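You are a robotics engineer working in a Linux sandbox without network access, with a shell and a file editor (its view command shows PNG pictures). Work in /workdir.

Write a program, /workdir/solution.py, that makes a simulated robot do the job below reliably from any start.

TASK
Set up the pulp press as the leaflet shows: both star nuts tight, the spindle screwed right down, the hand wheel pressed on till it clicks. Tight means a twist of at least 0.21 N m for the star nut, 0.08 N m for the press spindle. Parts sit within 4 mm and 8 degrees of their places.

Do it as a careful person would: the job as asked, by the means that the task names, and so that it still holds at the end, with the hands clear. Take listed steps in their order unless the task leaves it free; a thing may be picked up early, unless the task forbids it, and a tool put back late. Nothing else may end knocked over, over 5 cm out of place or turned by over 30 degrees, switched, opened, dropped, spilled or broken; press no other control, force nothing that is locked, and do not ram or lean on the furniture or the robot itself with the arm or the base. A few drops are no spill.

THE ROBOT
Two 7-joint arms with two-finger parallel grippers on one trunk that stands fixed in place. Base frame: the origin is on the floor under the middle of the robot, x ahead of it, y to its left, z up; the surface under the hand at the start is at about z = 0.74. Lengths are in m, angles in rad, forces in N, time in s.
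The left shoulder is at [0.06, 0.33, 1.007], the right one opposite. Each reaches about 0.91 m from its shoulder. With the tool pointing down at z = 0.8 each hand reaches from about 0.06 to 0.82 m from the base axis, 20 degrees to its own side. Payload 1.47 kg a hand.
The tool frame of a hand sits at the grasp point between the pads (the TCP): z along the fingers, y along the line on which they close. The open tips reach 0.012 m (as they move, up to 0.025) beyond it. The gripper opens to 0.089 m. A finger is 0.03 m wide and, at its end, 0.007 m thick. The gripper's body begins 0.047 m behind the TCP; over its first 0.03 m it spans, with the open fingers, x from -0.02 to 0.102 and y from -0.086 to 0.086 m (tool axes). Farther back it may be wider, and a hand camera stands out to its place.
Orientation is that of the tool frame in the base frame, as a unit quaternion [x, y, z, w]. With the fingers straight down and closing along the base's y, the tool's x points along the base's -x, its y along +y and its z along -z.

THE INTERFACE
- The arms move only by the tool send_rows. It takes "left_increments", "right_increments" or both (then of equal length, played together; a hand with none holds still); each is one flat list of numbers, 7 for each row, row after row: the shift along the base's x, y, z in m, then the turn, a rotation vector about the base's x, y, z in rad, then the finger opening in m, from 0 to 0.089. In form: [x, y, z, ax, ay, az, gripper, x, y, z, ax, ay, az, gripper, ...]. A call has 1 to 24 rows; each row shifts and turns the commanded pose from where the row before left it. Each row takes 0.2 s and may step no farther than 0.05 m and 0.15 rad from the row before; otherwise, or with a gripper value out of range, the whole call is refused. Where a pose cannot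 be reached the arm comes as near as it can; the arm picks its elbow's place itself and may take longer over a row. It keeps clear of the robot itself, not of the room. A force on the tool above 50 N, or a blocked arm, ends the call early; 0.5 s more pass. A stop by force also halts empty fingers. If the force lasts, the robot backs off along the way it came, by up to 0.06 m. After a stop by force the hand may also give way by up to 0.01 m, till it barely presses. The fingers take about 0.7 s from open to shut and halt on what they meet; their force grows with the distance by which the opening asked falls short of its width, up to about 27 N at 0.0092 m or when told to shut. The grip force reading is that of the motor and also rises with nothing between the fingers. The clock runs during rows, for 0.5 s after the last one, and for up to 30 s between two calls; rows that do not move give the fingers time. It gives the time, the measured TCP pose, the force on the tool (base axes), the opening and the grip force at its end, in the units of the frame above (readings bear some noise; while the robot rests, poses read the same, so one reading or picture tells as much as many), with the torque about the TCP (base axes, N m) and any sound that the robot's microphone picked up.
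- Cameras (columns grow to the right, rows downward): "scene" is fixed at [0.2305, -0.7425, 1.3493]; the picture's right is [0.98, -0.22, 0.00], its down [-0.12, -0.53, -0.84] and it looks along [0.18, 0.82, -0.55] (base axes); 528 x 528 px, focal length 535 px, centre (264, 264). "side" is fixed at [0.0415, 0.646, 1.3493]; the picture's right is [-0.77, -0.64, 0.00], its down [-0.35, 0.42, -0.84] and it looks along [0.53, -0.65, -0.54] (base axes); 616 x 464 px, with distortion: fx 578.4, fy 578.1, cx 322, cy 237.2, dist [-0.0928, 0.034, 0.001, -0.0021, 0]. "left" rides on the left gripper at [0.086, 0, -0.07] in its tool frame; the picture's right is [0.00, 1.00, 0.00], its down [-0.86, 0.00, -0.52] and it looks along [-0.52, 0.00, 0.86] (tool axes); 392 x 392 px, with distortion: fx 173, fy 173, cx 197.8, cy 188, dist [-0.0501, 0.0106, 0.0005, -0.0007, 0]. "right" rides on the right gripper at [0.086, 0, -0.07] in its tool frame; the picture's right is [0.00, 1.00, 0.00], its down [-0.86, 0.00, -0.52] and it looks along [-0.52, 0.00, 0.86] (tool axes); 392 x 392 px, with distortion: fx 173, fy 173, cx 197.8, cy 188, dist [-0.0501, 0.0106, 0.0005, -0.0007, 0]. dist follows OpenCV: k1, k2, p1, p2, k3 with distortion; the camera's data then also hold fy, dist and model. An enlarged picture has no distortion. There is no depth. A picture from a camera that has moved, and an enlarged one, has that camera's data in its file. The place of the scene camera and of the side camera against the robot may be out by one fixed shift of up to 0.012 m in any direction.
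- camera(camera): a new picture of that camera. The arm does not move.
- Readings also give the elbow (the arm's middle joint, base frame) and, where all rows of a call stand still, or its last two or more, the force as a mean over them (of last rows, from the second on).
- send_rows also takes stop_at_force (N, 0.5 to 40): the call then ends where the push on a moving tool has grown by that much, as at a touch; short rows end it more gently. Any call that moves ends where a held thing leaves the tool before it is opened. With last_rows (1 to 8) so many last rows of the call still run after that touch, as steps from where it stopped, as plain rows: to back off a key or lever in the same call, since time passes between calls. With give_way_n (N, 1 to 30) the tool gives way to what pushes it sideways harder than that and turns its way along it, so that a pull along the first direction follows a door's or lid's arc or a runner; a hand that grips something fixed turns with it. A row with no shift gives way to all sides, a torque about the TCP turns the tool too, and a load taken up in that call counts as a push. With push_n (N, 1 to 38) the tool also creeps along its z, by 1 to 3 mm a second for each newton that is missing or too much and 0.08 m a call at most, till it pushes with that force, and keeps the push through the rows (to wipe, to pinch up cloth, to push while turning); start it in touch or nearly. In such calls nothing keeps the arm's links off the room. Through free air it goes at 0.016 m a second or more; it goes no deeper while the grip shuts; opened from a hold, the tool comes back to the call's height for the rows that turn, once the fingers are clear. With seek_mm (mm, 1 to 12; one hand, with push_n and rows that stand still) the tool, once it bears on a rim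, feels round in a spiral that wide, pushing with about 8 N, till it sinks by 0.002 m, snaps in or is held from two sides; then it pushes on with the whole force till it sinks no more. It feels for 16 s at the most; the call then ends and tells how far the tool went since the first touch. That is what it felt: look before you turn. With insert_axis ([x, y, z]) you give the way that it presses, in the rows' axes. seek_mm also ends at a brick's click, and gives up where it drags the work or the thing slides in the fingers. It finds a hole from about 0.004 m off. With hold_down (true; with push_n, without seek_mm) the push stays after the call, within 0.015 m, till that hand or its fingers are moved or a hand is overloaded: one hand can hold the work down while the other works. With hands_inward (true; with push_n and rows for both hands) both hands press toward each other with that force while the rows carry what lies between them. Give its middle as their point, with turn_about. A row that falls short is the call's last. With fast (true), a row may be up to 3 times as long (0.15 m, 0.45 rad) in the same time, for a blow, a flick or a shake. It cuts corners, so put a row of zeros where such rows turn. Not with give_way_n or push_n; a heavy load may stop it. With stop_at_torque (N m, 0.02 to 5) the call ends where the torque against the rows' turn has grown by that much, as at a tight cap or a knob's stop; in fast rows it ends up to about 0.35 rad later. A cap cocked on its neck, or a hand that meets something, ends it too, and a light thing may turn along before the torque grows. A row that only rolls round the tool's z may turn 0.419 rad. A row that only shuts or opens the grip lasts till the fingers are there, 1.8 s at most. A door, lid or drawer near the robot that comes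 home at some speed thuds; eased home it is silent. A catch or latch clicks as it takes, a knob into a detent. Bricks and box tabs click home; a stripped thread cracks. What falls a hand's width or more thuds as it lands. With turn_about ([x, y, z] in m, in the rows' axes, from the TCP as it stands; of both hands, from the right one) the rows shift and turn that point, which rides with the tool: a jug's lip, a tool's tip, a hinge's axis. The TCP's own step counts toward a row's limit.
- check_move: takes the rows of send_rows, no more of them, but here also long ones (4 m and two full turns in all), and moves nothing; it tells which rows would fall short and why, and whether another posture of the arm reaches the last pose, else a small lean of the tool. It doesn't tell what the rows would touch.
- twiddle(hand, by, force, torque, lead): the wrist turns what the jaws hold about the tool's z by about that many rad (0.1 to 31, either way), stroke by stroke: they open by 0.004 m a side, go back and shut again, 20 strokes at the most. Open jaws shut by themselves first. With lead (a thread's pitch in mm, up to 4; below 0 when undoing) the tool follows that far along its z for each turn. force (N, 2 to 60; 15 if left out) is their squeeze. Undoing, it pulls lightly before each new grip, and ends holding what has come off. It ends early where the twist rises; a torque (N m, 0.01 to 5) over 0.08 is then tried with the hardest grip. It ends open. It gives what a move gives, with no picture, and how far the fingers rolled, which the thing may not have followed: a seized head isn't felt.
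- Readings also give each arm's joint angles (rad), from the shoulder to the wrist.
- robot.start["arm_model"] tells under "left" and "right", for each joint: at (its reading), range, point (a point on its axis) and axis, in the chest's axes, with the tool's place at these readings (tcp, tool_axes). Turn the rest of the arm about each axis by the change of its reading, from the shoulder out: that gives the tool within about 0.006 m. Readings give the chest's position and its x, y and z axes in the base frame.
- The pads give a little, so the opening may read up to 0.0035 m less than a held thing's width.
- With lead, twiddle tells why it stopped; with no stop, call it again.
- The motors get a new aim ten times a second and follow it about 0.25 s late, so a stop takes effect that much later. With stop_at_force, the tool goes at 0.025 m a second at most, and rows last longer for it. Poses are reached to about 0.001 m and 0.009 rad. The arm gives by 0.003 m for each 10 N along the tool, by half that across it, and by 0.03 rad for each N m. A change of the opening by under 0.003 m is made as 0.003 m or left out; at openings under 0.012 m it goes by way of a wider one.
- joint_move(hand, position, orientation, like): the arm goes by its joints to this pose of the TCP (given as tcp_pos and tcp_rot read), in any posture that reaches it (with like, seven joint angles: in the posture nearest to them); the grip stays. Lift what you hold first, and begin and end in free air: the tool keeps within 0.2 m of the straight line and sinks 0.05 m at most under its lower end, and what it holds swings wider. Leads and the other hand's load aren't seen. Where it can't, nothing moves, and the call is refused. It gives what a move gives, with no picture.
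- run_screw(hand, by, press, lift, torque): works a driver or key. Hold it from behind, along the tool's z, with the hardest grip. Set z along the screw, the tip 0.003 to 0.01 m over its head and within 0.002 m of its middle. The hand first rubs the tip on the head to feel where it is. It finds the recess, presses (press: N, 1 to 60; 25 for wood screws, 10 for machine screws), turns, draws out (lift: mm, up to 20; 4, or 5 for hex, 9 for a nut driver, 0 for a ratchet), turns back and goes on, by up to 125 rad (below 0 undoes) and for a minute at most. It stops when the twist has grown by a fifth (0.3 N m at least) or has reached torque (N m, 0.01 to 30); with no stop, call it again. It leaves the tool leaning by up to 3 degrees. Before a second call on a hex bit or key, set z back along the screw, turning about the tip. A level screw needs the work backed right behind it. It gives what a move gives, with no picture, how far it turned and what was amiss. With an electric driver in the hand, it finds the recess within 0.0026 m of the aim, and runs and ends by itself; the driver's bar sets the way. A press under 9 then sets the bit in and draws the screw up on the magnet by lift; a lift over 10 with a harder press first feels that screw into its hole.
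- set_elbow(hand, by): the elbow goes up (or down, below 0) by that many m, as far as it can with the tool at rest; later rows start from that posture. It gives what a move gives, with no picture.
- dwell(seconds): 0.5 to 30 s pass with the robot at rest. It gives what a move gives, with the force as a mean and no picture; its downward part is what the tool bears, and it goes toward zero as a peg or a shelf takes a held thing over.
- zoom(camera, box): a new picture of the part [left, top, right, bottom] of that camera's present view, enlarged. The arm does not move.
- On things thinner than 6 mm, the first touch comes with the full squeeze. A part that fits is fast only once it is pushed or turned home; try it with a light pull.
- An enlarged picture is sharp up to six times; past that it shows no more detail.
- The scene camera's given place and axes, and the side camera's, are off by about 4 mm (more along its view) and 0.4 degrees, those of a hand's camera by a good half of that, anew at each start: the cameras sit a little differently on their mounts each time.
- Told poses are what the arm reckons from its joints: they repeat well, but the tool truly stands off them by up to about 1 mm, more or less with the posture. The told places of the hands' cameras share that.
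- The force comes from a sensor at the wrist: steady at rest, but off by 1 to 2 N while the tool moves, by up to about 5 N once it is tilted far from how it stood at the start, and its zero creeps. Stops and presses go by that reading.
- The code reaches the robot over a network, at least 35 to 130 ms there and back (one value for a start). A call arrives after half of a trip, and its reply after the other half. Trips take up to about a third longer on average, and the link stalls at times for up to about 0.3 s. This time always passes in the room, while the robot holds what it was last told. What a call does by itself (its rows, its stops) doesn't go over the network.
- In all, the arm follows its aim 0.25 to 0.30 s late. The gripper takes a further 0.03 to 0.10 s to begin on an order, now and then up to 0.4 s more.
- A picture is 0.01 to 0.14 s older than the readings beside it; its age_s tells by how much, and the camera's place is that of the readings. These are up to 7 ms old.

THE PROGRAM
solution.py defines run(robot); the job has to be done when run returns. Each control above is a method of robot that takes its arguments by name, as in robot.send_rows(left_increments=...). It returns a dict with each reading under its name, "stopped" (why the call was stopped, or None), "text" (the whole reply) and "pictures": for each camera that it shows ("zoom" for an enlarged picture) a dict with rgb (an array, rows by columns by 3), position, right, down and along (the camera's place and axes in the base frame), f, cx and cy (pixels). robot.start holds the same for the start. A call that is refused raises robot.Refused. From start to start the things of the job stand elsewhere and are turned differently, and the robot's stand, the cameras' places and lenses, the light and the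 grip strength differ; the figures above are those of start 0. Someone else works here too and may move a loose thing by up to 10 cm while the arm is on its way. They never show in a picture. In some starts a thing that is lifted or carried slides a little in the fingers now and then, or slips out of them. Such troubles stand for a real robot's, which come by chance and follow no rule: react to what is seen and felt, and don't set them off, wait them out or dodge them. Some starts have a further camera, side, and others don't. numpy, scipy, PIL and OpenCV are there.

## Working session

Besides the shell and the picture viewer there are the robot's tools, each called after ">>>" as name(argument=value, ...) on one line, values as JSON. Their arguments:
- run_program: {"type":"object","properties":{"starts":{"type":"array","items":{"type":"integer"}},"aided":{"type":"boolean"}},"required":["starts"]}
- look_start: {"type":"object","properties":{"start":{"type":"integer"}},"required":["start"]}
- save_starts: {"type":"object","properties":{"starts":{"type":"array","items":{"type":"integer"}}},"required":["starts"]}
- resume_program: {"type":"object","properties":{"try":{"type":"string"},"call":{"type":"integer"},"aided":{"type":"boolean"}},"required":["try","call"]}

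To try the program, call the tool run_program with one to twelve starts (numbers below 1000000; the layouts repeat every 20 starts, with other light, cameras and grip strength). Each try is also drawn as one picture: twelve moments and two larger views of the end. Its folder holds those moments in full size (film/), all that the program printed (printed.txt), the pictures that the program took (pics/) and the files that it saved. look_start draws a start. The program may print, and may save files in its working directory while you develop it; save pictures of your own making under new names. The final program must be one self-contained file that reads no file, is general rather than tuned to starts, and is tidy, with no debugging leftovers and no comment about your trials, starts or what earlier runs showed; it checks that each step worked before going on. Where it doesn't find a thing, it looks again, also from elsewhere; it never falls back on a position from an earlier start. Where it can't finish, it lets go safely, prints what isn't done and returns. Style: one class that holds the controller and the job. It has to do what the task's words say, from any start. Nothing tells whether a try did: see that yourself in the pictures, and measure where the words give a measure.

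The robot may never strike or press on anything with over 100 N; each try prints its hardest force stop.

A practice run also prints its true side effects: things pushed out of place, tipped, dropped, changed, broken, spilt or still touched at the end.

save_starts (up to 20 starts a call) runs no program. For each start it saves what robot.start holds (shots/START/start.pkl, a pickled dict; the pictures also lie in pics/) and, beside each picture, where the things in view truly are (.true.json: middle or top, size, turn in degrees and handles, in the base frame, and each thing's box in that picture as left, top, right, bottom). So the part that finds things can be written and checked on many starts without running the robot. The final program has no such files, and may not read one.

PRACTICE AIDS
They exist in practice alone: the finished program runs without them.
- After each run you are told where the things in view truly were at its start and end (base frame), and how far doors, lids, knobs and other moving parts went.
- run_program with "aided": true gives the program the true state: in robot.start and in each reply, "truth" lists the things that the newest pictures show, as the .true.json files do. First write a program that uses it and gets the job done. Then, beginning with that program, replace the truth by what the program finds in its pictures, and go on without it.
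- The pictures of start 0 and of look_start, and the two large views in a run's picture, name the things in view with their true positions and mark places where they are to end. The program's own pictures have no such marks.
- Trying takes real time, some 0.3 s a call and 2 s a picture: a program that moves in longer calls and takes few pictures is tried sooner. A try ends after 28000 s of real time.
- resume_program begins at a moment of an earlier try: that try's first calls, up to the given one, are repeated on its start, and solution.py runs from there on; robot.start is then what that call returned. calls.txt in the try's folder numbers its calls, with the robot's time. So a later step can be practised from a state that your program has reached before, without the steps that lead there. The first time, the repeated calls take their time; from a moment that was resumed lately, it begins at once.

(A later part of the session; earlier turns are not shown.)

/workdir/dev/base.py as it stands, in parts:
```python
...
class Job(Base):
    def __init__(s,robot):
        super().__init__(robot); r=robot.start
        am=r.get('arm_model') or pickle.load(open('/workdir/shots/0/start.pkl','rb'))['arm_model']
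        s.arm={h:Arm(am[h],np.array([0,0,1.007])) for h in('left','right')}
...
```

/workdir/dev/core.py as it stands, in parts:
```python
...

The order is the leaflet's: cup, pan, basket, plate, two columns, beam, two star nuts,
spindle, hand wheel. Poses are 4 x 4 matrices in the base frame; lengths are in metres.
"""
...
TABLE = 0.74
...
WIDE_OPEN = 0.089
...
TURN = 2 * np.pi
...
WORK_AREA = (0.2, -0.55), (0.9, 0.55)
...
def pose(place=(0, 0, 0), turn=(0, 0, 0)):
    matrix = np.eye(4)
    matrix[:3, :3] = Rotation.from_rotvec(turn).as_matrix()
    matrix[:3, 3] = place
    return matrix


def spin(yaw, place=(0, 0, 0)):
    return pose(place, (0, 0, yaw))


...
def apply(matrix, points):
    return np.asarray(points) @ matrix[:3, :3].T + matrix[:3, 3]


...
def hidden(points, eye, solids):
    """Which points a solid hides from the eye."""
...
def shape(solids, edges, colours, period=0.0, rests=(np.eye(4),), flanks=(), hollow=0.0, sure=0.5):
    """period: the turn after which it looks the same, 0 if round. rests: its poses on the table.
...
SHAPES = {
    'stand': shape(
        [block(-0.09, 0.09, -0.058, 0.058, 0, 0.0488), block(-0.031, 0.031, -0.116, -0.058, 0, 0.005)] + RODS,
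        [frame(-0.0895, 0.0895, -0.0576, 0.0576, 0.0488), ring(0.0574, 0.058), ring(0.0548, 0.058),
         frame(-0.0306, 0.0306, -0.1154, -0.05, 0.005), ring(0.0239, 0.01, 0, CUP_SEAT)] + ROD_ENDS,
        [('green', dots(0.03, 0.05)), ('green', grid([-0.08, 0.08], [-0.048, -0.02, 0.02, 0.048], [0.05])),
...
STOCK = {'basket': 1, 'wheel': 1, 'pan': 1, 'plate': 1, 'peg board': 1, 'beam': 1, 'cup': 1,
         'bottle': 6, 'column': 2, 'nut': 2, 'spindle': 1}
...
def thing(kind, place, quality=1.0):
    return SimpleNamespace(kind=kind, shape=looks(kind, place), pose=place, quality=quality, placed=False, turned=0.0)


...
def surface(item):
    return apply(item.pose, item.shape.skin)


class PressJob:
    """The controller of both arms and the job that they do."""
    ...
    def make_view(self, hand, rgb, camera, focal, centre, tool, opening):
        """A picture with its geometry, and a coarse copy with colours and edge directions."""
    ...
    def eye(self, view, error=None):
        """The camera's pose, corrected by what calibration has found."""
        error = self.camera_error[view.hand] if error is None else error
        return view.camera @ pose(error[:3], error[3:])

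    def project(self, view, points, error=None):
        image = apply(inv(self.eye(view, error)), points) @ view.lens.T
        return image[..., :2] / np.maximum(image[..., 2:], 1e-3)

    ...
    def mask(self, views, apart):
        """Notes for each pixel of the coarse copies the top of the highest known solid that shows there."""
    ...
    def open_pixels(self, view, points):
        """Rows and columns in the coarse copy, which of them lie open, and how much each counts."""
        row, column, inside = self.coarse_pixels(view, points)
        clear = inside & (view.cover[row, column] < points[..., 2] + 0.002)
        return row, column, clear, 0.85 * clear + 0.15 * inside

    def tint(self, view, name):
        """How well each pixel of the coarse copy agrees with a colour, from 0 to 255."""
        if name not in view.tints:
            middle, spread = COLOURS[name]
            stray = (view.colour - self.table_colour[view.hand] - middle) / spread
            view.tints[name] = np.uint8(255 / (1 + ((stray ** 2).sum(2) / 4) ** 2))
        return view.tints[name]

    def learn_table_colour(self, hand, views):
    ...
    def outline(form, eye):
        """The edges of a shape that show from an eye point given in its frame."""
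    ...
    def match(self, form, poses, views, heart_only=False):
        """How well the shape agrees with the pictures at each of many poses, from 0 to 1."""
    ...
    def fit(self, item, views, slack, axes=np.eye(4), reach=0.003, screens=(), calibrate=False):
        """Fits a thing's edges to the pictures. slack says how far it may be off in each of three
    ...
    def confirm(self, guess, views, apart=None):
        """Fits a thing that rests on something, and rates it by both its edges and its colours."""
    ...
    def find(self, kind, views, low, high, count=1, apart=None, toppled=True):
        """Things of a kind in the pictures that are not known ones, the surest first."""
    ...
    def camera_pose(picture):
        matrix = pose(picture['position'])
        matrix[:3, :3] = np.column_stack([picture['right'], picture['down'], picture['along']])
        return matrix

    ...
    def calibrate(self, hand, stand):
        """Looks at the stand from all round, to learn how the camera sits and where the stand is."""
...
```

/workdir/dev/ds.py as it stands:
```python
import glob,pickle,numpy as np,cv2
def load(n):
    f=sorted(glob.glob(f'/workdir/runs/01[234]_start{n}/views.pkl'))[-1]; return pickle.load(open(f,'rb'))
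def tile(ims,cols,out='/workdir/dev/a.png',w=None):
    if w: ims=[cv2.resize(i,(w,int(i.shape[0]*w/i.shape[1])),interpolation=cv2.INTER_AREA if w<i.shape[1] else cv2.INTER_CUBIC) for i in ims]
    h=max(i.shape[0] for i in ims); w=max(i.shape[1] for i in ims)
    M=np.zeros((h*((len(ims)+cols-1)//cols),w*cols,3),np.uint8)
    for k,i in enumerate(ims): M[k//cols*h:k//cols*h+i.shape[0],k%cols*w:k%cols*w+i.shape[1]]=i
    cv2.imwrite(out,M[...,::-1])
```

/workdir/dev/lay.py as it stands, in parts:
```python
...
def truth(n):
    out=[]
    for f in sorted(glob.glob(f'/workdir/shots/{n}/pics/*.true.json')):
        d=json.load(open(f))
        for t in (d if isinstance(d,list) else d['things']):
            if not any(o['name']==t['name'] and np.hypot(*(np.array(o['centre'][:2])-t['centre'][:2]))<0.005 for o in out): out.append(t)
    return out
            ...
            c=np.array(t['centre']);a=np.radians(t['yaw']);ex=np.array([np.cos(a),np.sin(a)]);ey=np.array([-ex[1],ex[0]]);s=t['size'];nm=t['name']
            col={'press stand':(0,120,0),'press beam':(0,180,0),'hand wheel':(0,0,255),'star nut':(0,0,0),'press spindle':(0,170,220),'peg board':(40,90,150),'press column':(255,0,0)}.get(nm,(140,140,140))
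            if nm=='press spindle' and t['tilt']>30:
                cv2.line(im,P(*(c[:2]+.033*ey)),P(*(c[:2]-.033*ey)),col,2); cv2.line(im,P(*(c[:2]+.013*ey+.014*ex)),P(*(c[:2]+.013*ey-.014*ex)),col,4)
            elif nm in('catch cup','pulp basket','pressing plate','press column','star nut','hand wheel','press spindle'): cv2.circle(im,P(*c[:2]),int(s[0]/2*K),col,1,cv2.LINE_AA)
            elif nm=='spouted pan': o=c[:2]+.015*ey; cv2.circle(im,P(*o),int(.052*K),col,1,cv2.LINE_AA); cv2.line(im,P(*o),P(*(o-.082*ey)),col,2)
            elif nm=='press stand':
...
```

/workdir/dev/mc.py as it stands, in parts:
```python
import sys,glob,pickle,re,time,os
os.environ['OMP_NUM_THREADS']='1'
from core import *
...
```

```bash
cd /workdir; cat dev/ed.py
```

```text
def edit(p,*pairs):
    p='/workdir/'+p; s=open(p).read()
    for a,b in zip(pairs[::2],pairs[1::2]):
        assert s.count(a)==1,(s.count(a),a[:80]); s=s.replace(a,b)
    open(p,'w').write(s)
def swap(p,name,text):
    import re
    p='/workdir/'+p; s=open(p).read()
    m=re.search(r'(    @staticmethod\n)?    def %s\(.*?(?=\n\n    (def |@|# ---)|\n*\Z)'%name,s,re.S); assert m,name
    text=text.strip('\n')
    s=s[:m.start()]+text+s[m.end():] if text else s[:m.start()-2]+s[m.end():]
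    open(p,'w').write(s)
```

```bash
cd /workdir && cat dev/off.py; echo ----; cat dev/o12.py; echo ----; cat dev/cache.py; for f in runs/*/views.pkl; do echo -n "$(dirname $f | sed 's/runs.//;s/_start/:/') "; done; echo; grep -h "stock" runs/0[23]*/log.txt | grep -o "('cup', [0-9.]*" | awk '{print $2}' | sort -n | tr '\n' ' '; echo; grep -h "stock" runs/0[23]*/log.txt | wc -l
```

```text
# offline job rebuilt from a run's views.pkl
import sys,pickle,cv2,numpy as np
sys.path.insert(0,'/workdir/dev')
from core import *
np.set_printoptions(precision=3,suppress=True,linewidth=200)
def records(d):
    R=[]
    with open(f'/workdir/runs/{d}/views.pkl','rb') as f:
        while True:
            try: R.append(pickle.load(f))
            except EOFError: return R
def job(R,at=None):
    j=PressJob.__new__(PressJob); r=[x for x in R if at is None or x['id']<=at][-1]
    j.camera_error={h:np.zeros(6) for h in HANDS}
    for x in R:
        if x['id']>78: j.camera_error[x['args'][0]]=x['err']
    j.table_colour=R[-1]['table']; j.ghosts=[]; j.things=[]
    for k,p,pl in r['things']: t=thing(k,p); t.placed=pl; j.things.append(t)
    return j
def view(j,r):
    a=r['args']; rgb=cv2.imdecode(a[1],1); v=j.make_view(a[0],rgb,*a[2:]); v.rgb=rgb; v.id=r['id']; return v
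def draw(j,v,items,s=1.0):
    im=cv2.resize(v.rgb,None,fx=s,fy=s,interpolation=cv2.INTER_CUBIC)
    for r in items:
        for u in j.project(v,apply(r.pose,j.outline(r.shape,apply(inv(r.pose),j.eye(v)[:3,3]))[:,0])):
            if abs(u).max()<1e4: cv2.circle(im,(int(u[0]*16*s-8),int(u[1]*16*s-8)),12,(255,0,255),-1,cv2.LINE_AA,4)
    return im
----
from off import *
import re,glob,collections,core
S=collections.defaultdict(list)
f=lambda s:np.array(list(map(float,s.split())))
def rods(ends,fl=ROD_FLANKS): return shape(RODS,[ring(r,ROD_TOP-z,x) for x in (ROD,-ROD) for r,z in ends],[],TURN,flanks=fl)
V={'old':rods([(.003,0)]),'two':rods([(.003,0),(.0039,.0009)]),'out':rods([(.0039,.0008)]),'two2':rods([(.003,0),(.0039,.0009)],[drum(.0039,.145,.166,x) for x in (ROD,-ROD)]+[drum(.004,.10,.14,x) for x in (ROD,-ROD)])}
for d in sorted(sum((glob.glob(f'/workdir/runs/{a}_start*') for a in ('018','020','024')),[])):
    R=records(d.split('/')[-1]); L=open(d+'/log.txt').read().split('\n'); by={r['id']:r for r in R}
    for i,l in enumerate(L):
        m=re.search(r'\[(\d+) \d+\] load (\w+) q (\S+) \[(.*?)\] d \[(.*?)\] rot \[(.*?)\] off \[(.*?)\] tilt (\d+)',l)
        if not m or int(m[8])>90 and m[2]!='column': continue
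        k=m[2]
        if k=='spindle':
            r=by[int(m[1])]; j=job(R,r['id']); v=view(j,r); j.camera_error[v.hand]=r['err']; g=pose(f(m[4])-f(m[5])/1e3); ax=spin(yaw_of(v.tool))
            T=[t for t in r['truth'] if t['name']=='press spindle'][0]; so=f(re.search(r'off \[(.*?)\]',L[i+1])[1])
            for n,sw,sl in (('a',[0],.05),('b',[0],.15),('c',[0,.12,-.12],.07)):
                G=[shifted(g,(0,0,-s))@pose(turn=ax[:3,1]*w) for s in (0,-.003,.003,.006,.009,.012) for w in sw]
                o=j.best_fit(k,G,[v],(.0015,.0005,.003,.01,sl,.01),axes=ax,reach=.002)
                e=(apply(o.pose,(0,0,-.013))-T['centre'])*1e3
                S['spindle',n].append((o.quality,np.hypot(*(e-so)[:2]),abs(np.degrees(lean_of(o.pose))-int(m[8]))))
        m2=re.search(r'\[(\d+) \d+\] seat rods q (\S+) \[(.*?)\] d \[(.*?)\] rot \[(.*?)\] off \[(.*?)\]',L[i+1])
        if not m2: continue
        r=by[int(m2[1])]; j=job(R,r['id']); v=view(j,r); j.camera_error[v.hand]=r['err']; st=j.things[0].pose
        held=spin(yaw_of(st),f(m[4])); sc=j.screens()[1:]; sc=[s for s,t in zip(sc,j.things[1:]) if t.placed]+[(held,SHAPES[k].solids)]
        loc=apply(inv(st),held[:3,3]); seat=(0,0,.1) if k=='beam' else (np.sign(loc[0])*ROD,0,.1)
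        T=[t for t in r['truth'] if t['name']=='press stand']
        base=f(m2[6])[:2]-(apply(spin(yaw_of(st)+np.radians(f(m2[5])[2]),f(m2[3])),(0,-.029,0)))[:2]*1e3
        ys=[t['yaw'] for t in T]; 
        truth=spin(yaw_of(st))@np.eye(4); truth[:2,3]=-base/1e3-apply(spin(yaw_of(st)),(0,-.029,0))[:2]
        for n,sh in V.items():
            SHAPES['rods']=sh
            for mode in ('1','m'):
                o=j.best_fit('rods',hereabouts(st)[:1 if mode=='1' else 9],[v],(.0015,.0015,0,0,0,.01),screens=sc)
                e=(apply(o.pose,seat)-apply(truth,seat))[:2]*1e3-f(m[7])[:2]
                S[k,n+mode].append((o.quality,norm(e),0))
for k,a in sorted(S.items()):
    a=np.array(a); print(*k,len(a),'q %.2f/%.2f err %.1f/%.1f/%.1f  %.1f/%.1f'%(np.median(a[:,0]),a[:,0].min(),np.median(a[:,1]),np.percentile(a[:,1],85),a[:,1].max(),np.median(a[:,2]),a[:,2].max()))
----
from vt import *
import pickle
out={}
for n in range(20):
    j,vs,T=setup(n); o=calib(j,vs,T); out[n]=j.camera_error
pickle.dump(out,open('cal.pkl','wb'))
012:1 012:6 013:0 013:10 013:11 013:13 013:14 013:2 013:3 013:4 013:5 013:7 013:8 013:9 014:12 014:15 014:16 014:17 014:18 014:19 015:0 015:3 015:4 015:9 018:0 018:1 018:2 018:3 018:4 018:5 019:10 019:11 019:12 019:13 019:14 019:15 019:16 019:17 019:6 019:7 019:8 019:9 020:10 020:11 020:12 020:6 020:7 020:8 020:9 023:13 023:14 023:15 023:16 024:13 024:14 024:15 024:16 024:17 024:18 025:19 025:21 025:22 025:23 025:27 025:28 025:30 025:31 030:30 030:49 030:54 030:57 030:61 030:63 030:67 030:72 031:54 032:70 032:71 032:73 032:75 032:76 032:78 032:79 032:82 033:80 033:81 033:84 033:85 033:86 033:88 033:94 033:97 
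0.52 0.54 0.55 0.55 0.55 0.55 0.57 0.57 0.57 0.58 0.58 0.58 0.59 0.59 0.59 0.59 0.59 0.6 0.6 0.6 0.6 0.61 0.61 0.61 0.61 0.61 0.62 0.62 0.62 0.63 0.63 0.63 0.63 0.63 0.64 0.64 0.65 0.65 0.66 0.67 0.67 0.67 0.67 0.67 0.68 0.68 0.69 0.71 0.73 
49
```

```bash
cd /workdir && cat dev/lay.py && cat > dev/rp.py <<'E'
# offline replay of a run's saved zoom pictures (works for final builds too)
import sys,glob,json,pickle,re,os,cv2,numpy as np
sys.path.insert(0,'/workdir/dev')
from core import *
from lay import truth
np.set_printoptions(precision=3,suppress=True,linewidth=200)
NAME={'press stand':'stand','catch cup':'cup','spouted pan':'pan','pulp basket':'basket','pressing plate':'plate','press column':'column','press beam':'beam','star nut':'nut','press spindle':'spindle','hand wheel':'wheel','peg board':'peg board'}
START=pickle.load(open('/workdir/shots/0/start.pkl','rb'))
class R: start=START
def files(d): return sorted(glob.glob(f'/workdir/runs/{d}/pics/*_zoom.png'),key=lambda f:int(os.path.basename(f).split('_')[0]))
def mk(j,f,hand):
    p=json.load(open(f[:-3]+'json')); rgb=cv2.imread(f)[...,::-1].copy(); cam=j.camera_pose(p)
    u,_,vt=np.linalg.svd(cam[:3,:3]); cam[:3,:3]=u@vt
    v=j.make_view(hand,rgb,cam,p['f'],(p['cx'],p['cy']),cam@inv(j.optics[hand].mount),WIDE_OPEN); v.rgb=rgb; v.id=os.path.basename(f)[:3]; return v
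def setup(d,cache=True):
    j=PressJob(R); F=files(d)
    vs=[mk(j,f,h) for f,h in zip(F,['right']*8+['left']*12+['right']*4)]
    j.learn_table_colour('right',vs[:8]); j.learn_table_colour('left',vs[8:16])
    c=f'/workdir/runs/{d}/cal.pkl'
    if cache and os.path.exists(c):
        p,j.camera_error=pickle.load(open(c,'rb')); j.things=[thing('stand',p)]
    else:
        j.things=j.find('stand',vs[:16],*WORK_AREA)
        for hand,q in (('left',vs[16:20]),('right',vs[20:24])):
            q=list(q); j.travel=lambda *a:None; j.look=lambda *a:q.pop(0); j.calibrate(hand,j.things[0])
        pickle.dump((j.things[0].pose,j.camera_error),open(c,'wb'))
    return j,vs,F
def draw(j,v,items,s=1.0):
    im=cv2.resize(v.rgb,None,fx=s,fy=s,interpolation=cv2.INTER_CUBIC)
    for r in items:
        for u in j.project(v,apply(r.pose,j.outline(r.shape,apply(inv(r.pose),j.eye(v)[:3,3]))[:,0])):
            if abs(u).max()<1e4: cv2.circle(im,(int(u[0]*16*s-8),int(u[1]*16*s-8)),12,(255,0,255),-1,cv2.LINE_AA,4)
    return im
E
cat > dev/r1.py <<'E'
from rp import *
j,vs,F=setup('036_start119')
print(j.camera_error,j.table_colour)
for kind,count in STOCK.items():
    f=j.find(kind,vs,*WORK_AREA,count,toppled=False); print(kind,[(round(float(t.quality),2),t.pose[:2,3]) for t in f]); j.things+=filter(plausible,f)
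g=thing('cup',pose((.229,.371,TABLE))); j.mask(vs,None)
print('true cup',j.confirm(g,vs).quality,j.fit(g,vs,(.003,.003,0,0,0,.1)).quality,j.match(g.shape,g.pose[None],vs),j.match(g.shape,g.pose[None],vs,True))
for v in vs:
    o=[]
    for name,p in g.shape.colours:
        r,c,clear,n=j.open_pixels(v,apply(g.pose,p))
        if clear.any(): o.append((name,(v.colour[r,c][clear].astype(float)-j.table_colour[v.hand]).mean(0),int(j.tint(v,name)[r,c][clear].mean())))
    if o: print(v.id,v.hand,o)
E
cd dev && time python r1.py
```

```text
import json,glob,numpy as np,cv2
def truth(n):
    out=[]
    for f in sorted(glob.glob(f'/workdir/shots/{n}/pics/*.true.json')):
        d=json.load(open(f))
        for t in (d if isinstance(d,list) else d['things']):
            if not any(o['name']==t['name'] and np.hypot(*(np.array(o['centre'][:2])-t['centre'][:2]))<0.005 for o in out): out.append(t)
    return out
if __name__=='__main__':
    ims=[];K=420
    for n in range(20):
        im=np.full((int(0.78*K),int(0.95*K),3),255,np.uint8)
        P=lambda x,y:(int((0.45-y)*K),int((0.95-x)*K))
        for sy in(.33,-.33): cv2.circle(im,P(.06,sy),int(.70*K),(255,200,200),1)
        for t in truth(n):
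            c=np.array(t['centre']);a=np.radians(t['yaw']);ex=np.array([np.cos(a),np.sin(a)]);ey=np.array([-ex[1],ex[0]]);s=t['size'];nm=t['name']
            col={'press stand':(0,120,0),'press beam':(0,180,0),'hand wheel':(0,0,255),'star nut':(0,0,0),'press spindle':(0,170,220),'peg board':(40,90,150),'press column':(255,0,0)}.get(nm,(140,140,140))
            if nm=='press spindle' and t['tilt']>30:
                cv2.line(im,P(*(c[:2]+.033*ey)),P(*(c[:2]-.033*ey)),col,2); cv2.line(im,P(*(c[:2]+.013*ey+.014*ex)),P(*(c[:2]+.013*ey-.014*ex)),col,4)
            elif nm in('catch cup','pulp basket','pressing plate','press column','star nut','hand wheel','press spindle'): cv2.circle(im,P(*c[:2]),int(s[0]/2*K),col,1,cv2.LINE_AA)
            elif nm=='spouted pan': o=c[:2]+.015*ey; cv2.circle(im,P(*o),int(.052*K),col,1,cv2.LINE_AA); cv2.line(im,P(*o),P(*(o-.082*ey)),col,2)
            elif nm=='press stand':
                o=c[:2]+.029*ey; cv2.polylines(im,[np.array([P(*(o+i*.09*ex+j*.058*ey)) for i,j in((1,1),(1,-1),(-1,-1),(-1,1))])],1,col,1,cv2.LINE_AA); cv2.circle(im,P(*(o-.0857*ey)),int(.029*K),col,1)
            else: cv2.polylines(im,[np.array([P(*(c[:2]+i*s[0]/2*ex+j*s[1]/2*ey)) for i,j in((1,1),(1,-1),(-1,-1),(-1,1))])],1,col,1,cv2.LINE_AA)
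        cv2.putText(im,str(n),(3,20),0,.7,(255,0,255),2); cv2.rectangle(im,(0,0),im.shape[1::-1],(0,0,0),1); ims.append(im)
    cv2.imwrite('/workdir/dev/a.png',np.vstack([np.hstack(ims[i:i+4]) for i in range(0,20,4)]))
{'left': array([-0.001, -0.003, -0.004, -0.002,  0.   ,  0.001]), 'right': array([ 0.001,  0.002, -0.002, -0.001, -0.001, -0.001])} {'right': array([-0.124, -0.015,  4.637]), 'left': array([-0.134, -0.006,  4.691])}
basket [(0.76, array([0.333, 0.362]))]
wheel [(0.73, array([ 0.411, -0.162]))]
pan [(0.69, array([0.484, 0.287]))]
plate [(0.67, array([0.237, 0.268]))]
peg board [(0.7, array([ 0.455, -0.058]))]
beam [(0.58, array([0.241, 0.065]))]
cup [(0.39, array([ 0.668, -0.134]))]
bottle [(0.85, array([ 0.41 , -0.319])), (0.83, array([ 0.33 , -0.319])), (0.83, array([ 0.49 , -0.244])), (0.82, array([ 0.41 , -0.244])), (0.78, array([ 0.49 , -0.319])), (0.45, array([0.658, 0.106]))]
column [(0.72, array([ 0.455, -0.058])), (0.71, array([ 0.513, -0.074]))]
nut [(0.73, array([ 0.318, -0.018])), (0.69, array([ 0.254, -0.068]))]
spindle [(0.54, array([ 0.377, -0.124]))]
true cup 0.44544888894176826 0.55182594 [0.311] [0.272]
031 left [('plain', array([ 0.149, -0.214, -0.784]), 71), ('white', array([ 0.124, -0.172, -0.013]), 77)]
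036 left [('plain', array([ 0.135, -0.223, -0.769]), 67), ('white', array([ 0.136, -0.173,  0.004]), 93)]
real	1m1.954s
user	1m1.853s
sys	0m0.145s
```

```bash
cd /workdir && cat > dev/r2.py <<'E'
# margins of the stock-taking over saved runs:  r2.py OUT PART/OF [kinds]
import os; os.environ['OMP_NUM_THREADS']=os.environ['OPENBLAS_NUM_THREADS']='1'
from rp import *
cv2.setNumThreads(1)
MID={'pan':(0,-.015,.012),'spindle':(0,0,-.013)}
out=sys.argv[1]; part,of=map(int,sys.argv[2].split('/'))
D=[os.path.basename(d) for a in ('036','035','034','033','032','030','026') for d in sorted(glob.glob(f'/workdir/runs/{a}_start*'))]
res={}
for d in D[part::of]:
    try: j,vs,F=setup(d)
    except Exception as e: print(d,'ERR',e); continue
    T=truth(int(d.split('start')[1])%20); row={}
    def ok(t):
        c=apply(t.pose,MID.get(t.kind,(0,0,0)))[:2]
        return any(NAME.get(x['name'],'bottle' if 'bottle' in x['name'] else '')==t.kind and norm(c-x['centre'][:2])<.012 for x in T)
    for kind,count in STOCK.items():
        keep=j.find; f=j.find(kind,vs,*WORK_AREA,count+(kind!='bottle'),toppled=False)
        row[kind]=[(float(t.quality),ok(t),t.pose) for t in f]; j.things+=filter(plausible,f[:count])
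    # false alarms when the true one is already known: the search for a missing part
    for kind,side in (('cup',1),('basket',1),('plate',1),('column',0),('nut',0),('spindle',0)):
        f=j.find(kind,vs[8*side:8*side+8],*WORK_AREA)
        row['lost '+kind]=[(float(t.quality-t.shape.sure+SHAPES[kind].sure),ok(t),t.pose) for t in f]
    res[d]=row; pickle.dump(res,open(f'{out}_{part}.pkl','wb'))
E
cat > dev/r3.py <<'E'
from rp import *
for out in sys.argv[1:]:
    res={}
    for f in glob.glob(out+'_?.pkl'): res|=pickle.load(open(f,'rb'))
    print(out,len(res),'runs')
    for k in next(iter(res.values())):
        kind=k.replace('lost ',''); thr=SHAPES[kind].sure-.08; n=STOCK[kind]
        tr=[sorted([q for q,o,p in r[k] if o]+[0]*n,reverse=True)[n-1] for r in res.values()]
        fa=[max([q for q,o,p in r[k] if not o]+[0]) for r in res.values()]
        bad=[d[-3:].strip('t') for d,t,f in zip(res,tr,fa) if t<thr or f>t] if k==kind!='bottle' else ''
        print('%-13s thr %.2f'%(k,thr),'true',np.percentile(tr,[0,5,25,50]).round(2) if k==kind else '','false',np.percentile(fa,[50,90,100]).round(2),'over',sum(f>thr for f in fa),bad)
E
cd dev && cp core.py bak/core_034.py && (python r2.py base 0/2 > r2a.txt 2>&1 & python r2.py base 1/2 > r2b.txt 2>&1 & wait); cat r2a.txt r2b.txt; python r3.py base
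```

```text
Still running in the background as job /tmp/bash_jobs.1000/6e372df4fa45 (pid 29330).
```

```bash
cd /workdir/dev && cat r2a.txt r2b.txt; python r3.py base; free -m | head -2; grep -n "tint\|\.colour\b" ../src/*.py
```

```text
base 46 runs
basket        thr 0.42 true [0.59 0.6  0.67 0.75] false [0.25 0.3  0.31] over 0 []
wheel         thr 0.42 true [0.54 0.59 0.66 0.72] false [0.   0.26 0.31] over 0 []
pan           thr 0.42 true [0.55 0.61 0.7  0.75] false [0.32 0.36 0.4 ] over 0 []
plate         thr 0.42 true [0.61 0.67 0.73 0.77] false [0.32 0.36 0.38] over 0 []
peg board     thr 0.42 true [0.   0.   0.57 0.64] false [0.33 0.57 0.62] over 7 ['109', '111', '71', '49', '114', '94', '54']
beam          thr 0.42 true [0.56 0.6  0.66 0.7 ] false [0.29 0.34 0.36] over 0 []
cup           thr 0.42 true [0.   0.54 0.59 0.62] false [0.4  0.44 0.49] over 12 ['119']
bottle        thr 0.42 true [0. 0. 0. 0.] false [0.78 0.87 0.9 ] over 46 
column        thr 0.42 true [0.56 0.61 0.64 0.67] false [0.41 0.47 0.5 ] over 19 []
nut           thr 0.42 true [0.55 0.55 0.62 0.66] false [0.3  0.34 0.39] over 0 []
spindle       thr 0.30 true [0.45 0.47 0.53 0.56] false [0.17 0.29 0.34] over 4 []
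lost cup      thr 0.42 true  false [0.52 0.66 0.73] over 41 
lost basket   thr 0.42 true  false [0.38 0.52 0.55] over 14 
lost plate    thr 0.42 true  false [0.36 0.5  0.63] over 10 
lost column   thr 0.42 true  false [0.41 0.48 0.52] over 19 
lost nut      thr 0.42 true  false [0.33 0.43 0.47] over 5 
lost spindle  thr 0.30 true  false [0.28 0.34 0.38] over 19 
               total        used        free      shared  buff/cache   available
Mem:            3984        1082        2692          13         456        2902
../src/b_vision.py:18:                               scale=scale, ridges=ridges, colour=colour.astype(np.float16), tints={})
../src/b_vision.py:32:        last = np.array(view.colour.shape[1::-1]) - 1
../src/b_vision.py:40:            view.cover = np.zeros(view.colour.shape[:2], np.float32)
../src/b_vision.py:51:    def tint(self, view, name):
../src/b_vision.py:53:        if name not in view.tints:
../src/b_vision.py:55:            stray = (view.colour - self.table_colour[view.hand] - middle) / spread
../src/b_vision.py:56:            view.tints[name] = np.uint8(255 / (1 + ((stray ** 2).sum(2) / 4) ** 2))
../src/b_vision.py:57:        return view.tints[name]
../src/b_vision.py:64:            samples.append(view.colour[row[inside], column[inside]])
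../src/b_vision.py:100:                total[index, near] += (self.tint(view, name)[row, column] * clear).mean(1)
../src/b_vision.py:278:            bare = cv2.erode(self.tint(view, 'table'), np.ones((3, 3))) > 127
```

```bash
cd /workdir/dev && cat > r4.py <<'E'
from rp import *
from ds import tile
res={}
for f in glob.glob(sys.argv[1]+'_?.pkl'): res|=pickle.load(open(f,'rb'))
ims=[]; j=PressJob(R)
for k,n in (('lost cup',8),('lost basket',4),('lost plate',4),('lost column',4),('lost spindle',4),('lost nut',2),('cup',3),('column',3)):
    L=sorted([(q,d,p) for d,r in res.items() for q,o,p in r[k] if not o],key=lambda x:-x[0]); seen=set()
    for q,d,p in L:
        lay=int(d.split('start')[1])%20
        if lay in seen: continue
        seen.add(lay)
        if len(seen)>n: break
        best=None; t=thing(k.replace('lost ',''),p); side=k in('lost cup','lost basket','lost plate')
        for f in files(d)[:16] if 'lost' not in k else files(d)[8*side:8*side+8]:
            P=json.load(open(f[:-3]+'json')); c=apply(inv(j.camera_pose(P)),surface(t).mean(0)); u=c[:2]/c[2]*P['f']+(P['cx'],P['cy'])
            s=cv2.imread(f).shape[0]; m=min(*u,*(s-u))
            if not best or m>best[0]: best=m,f,u
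        v=mk(j,best[1],'left'); im=np.pad(draw(j,v,[t]),((80,80),(80,80),(0,0))); x,y=best[2].astype(int).clip(0,s); im=im[y:y+160,x:x+160].copy()
        cv2.putText(im,f'{k} {q:.2f} {lay}',(2,12),0,.4,(255,255,0),1); cv2.putText(im,'%.2f %.2f'%tuple(p[:2,3]),(2,155),0,.4,(255,255,0),1); ims.append(im)
tile(ims,8)
E
python r4.py base
```

```text
(no output)
```

View /workdir/dev/a.png

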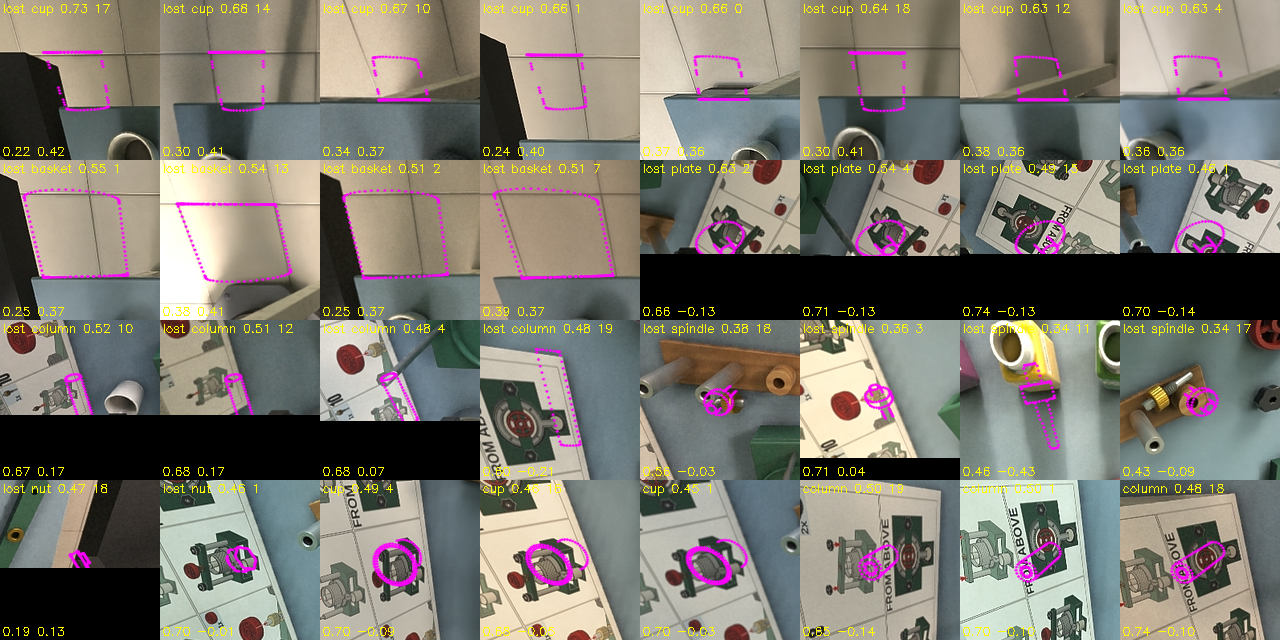

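```bash
cd /workdir/dev && sleep 240; cat r2a.txt r2b.txt; pgrep -f r2.py | wc -l; cat > r5.py <<'E'
from rp import *
from ds import tile
res={}
for f in glob.glob('base_?.pkl'): res|=pickle.load(open(f,'rb'))
print(len(res))
for n in (9,11,14): print(n,[t['centre'] for t in truth(n) if t['name']=='peg board'],[r['peg board'][0][2][:2,3] for d,r in res.items() if d.endswith('t1%02d'%n)])
ims=[]
for d in ('036_start119','034_start100','035_start117','035_start110'):
    j,vs,F=setup(d)
    for v in (vs[8],vs[11],vs[3],vs[17]):
        o=v.colour.astype(np.float32)-j.table_colour[v.hand]
        bare=(o[...,0]<.06)&(o[...,1]>-.13)&(o[...,1]-o[...,0]>-.12)&(o[...,2]>-1.3)
        im=cv2.resize(v.rgb,bare.shape[::-1]); m=im.copy(); m[bare]=m[bare]//2+np.uint8((100,0,110)); ims+=[im,m]
tile(ims,8,w=170)
E
python r5.py
```

```text
0
52
9 [] [array([ 0.614, -0.173])]
11 [] [array([ 0.551, -0.244])]
14 [] [array([ 0.56 , -0.091])]
```

View /workdir/dev/a.png

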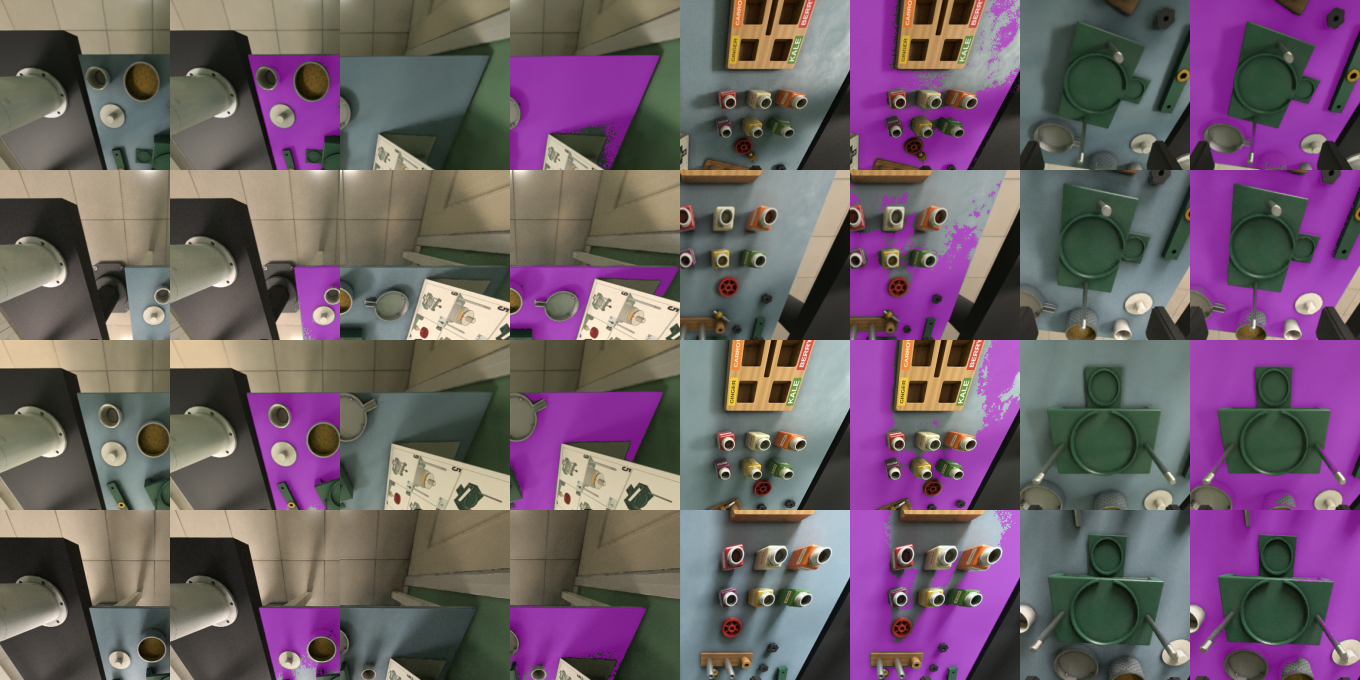

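```bash
cd /workdir/dev && cat > r6.py <<'E'
import os; os.environ['OMP_NUM_THREADS']=os.environ['OPENBLAS_NUM_THREADS']='1'
from rp import *
from multiprocessing import Pool
cv2.setNumThreads(1)
res={}
for f in glob.glob('base_?.pkl'): res|=pickle.load(open(f,'rb'))
TH=(-.12,-.16,-.2,-.23)
def footing(j,item,views):
    ways=spin(0)[:2,:2]@np.array([np.cos(np.arange(16)*TURN/16),np.sin(np.arange(16)*TURN/16)]); ways=ways.T
    flat=surface(item)[:,:2]; points=np.insert(flat[(flat@ways.T).argmax(0)]+.008*ways,2,TABLE,axis=1)
    shown=np.zeros(16,bool); bare=np.zeros((len(TH),16),bool)
    for view in views:
        row,col,clear,_=j.open_pixels(view,points)
        clear&=~hidden(apply(inv(item.pose),points),apply(inv(item.pose),j.eye(view)[:3,3]),item.shape.solids)
        o=view.colour[row,col]-j.table_colour[view.hand]; shown|=clear
        for b,t in zip(bare,TH): b|=clear&(o[:,1]-o[:,0]>t)&(o[:,1]>-.17)
    return (bare.sum(1)+1)/(shown.sum()+1)
def one(d):
    j,vs,F=setup(d); out=[]
    for k,L in res[d].items():
        kind=k.replace('lost ',''); side=kind in('cup','basket','plate','pan'); own=vs[8*side:8*side+8]
        j.mask(vs,None)
        for q,o,p in L:
            t=thing(kind,p)
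            if kind in('bottle','peg board'): continue
            if o and k==kind: out+=[(kind,'true all',q,footing(j,t,vs),d),(kind,'true side',q,footing(j,t,own),d)]
            elif not o and q>SHAPES[kind].sure-.1: out.append((kind,'false',q,footing(j,t,vs if k==kind else own),d))
        if k==kind: j.things+=[thing(kind,p) for q,o,p in L[:STOCK[kind]] if q>SHAPES[kind].sure-.08]
    return out
if __name__=='__main__':
    with Pool(2) as P: A=sum(P.map(one,list(res)),[])
    pickle.dump(A,open('foot.pkl','wb'))
    for kind in STOCK:
        for w in('true all','true side','false'):
            a=np.array([x[3] for x in A if x[:2]==(kind,w)])
            if len(a): print('%-8s %-9s %3d'%(kind,w,len(a)),*[np.percentile(a[:,i],[0,10] if 'true' in w else [50,90]).round(2) for i in range(len(TH))])
E
time python r6.py
```

```text
basket   true all   52 [0.94 1.  ] [0.94 1.  ] [1. 1.] [1. 1.]
basket   true side  52 [0.92 1.  ] [0.92 1.  ] [1. 1.] [1. 1.]
basket   false      22 [0.65 0.92] [0.65 0.92] [0.65 0.92] [0.65 0.92]
wheel    true all   52 [0.88 0.95] [0.94 1.  ] [0.94 1.  ] [0.94 1.  ]
wheel    true side  52 [0.82 0.94] [0.94 1.  ] [0.94 1.  ] [0.94 1.  ]
pan      true all   58 [0.88 0.98] [0.88 0.98] [0.88 1.  ] [0.88 1.  ]
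pan      true side  58 [0.82 0.91] [0.82 0.94] [0.82 0.94] [0.88 0.94]
plate    true all   51 [1. 1.] [1. 1.] [1. 1.] [1. 1.]
plate    true side  51 [1. 1.] [1. 1.] [1. 1.] [1. 1.]
plate    false      16 [0.09 0.27] [0.17 0.29] [0.23 0.46] [0.3  0.59]
beam     true all   52 [1. 1.] [1. 1.] [1. 1.] [1. 1.]
beam     true side  52 [1. 1.] [1. 1.] [1. 1.] [1. 1.]
cup      true all   51 [0.75 0.88] [0.81 0.88] [0.81 0.88] [0.81 0.88]
cup      true side  51 [0.88 0.92] [0.88 0.92] [0.92 0.92] [0.92 0.94]
cup      false      73 [0.29 0.53] [0.31 0.64] [0.38 0.65] [0.41 0.71]
column   true all  104 [1. 1.] [1. 1.] [1. 1.] [1. 1.]
column   true side 104 [1. 1.] [1. 1.] [1. 1.] [1. 1.]
column   false      56 [0.39 0.6 ] [0.4  0.62] [0.52 0.71] [0.56 0.82]
nut      true all  104 [0.94 1.  ] [1. 1.] [1. 1.] [1. 1.]
nut      true side 104 [0.94 1.  ] [1. 1.] [1. 1.] [1. 1.]
nut      false      11 [0.07 1.  ] [0.08 1.  ] [0.15 1.  ] [0.33 1.  ]
spindle  true all   53 [0.88 1.  ] [0.88 1.  ] [0.94 1.  ] [0.94 1.  ]
spindle  true side  53 [0.87 0.95] [0.87 1.  ] [0.87 1.  ] [0.87 1.  ]
spindle  false      33 [0.85 1.  ] [0.93 1.  ] [1. 1.] [1. 1.]
real	0m37.005s
user	1m5.580s
sys	0m0.929s
```

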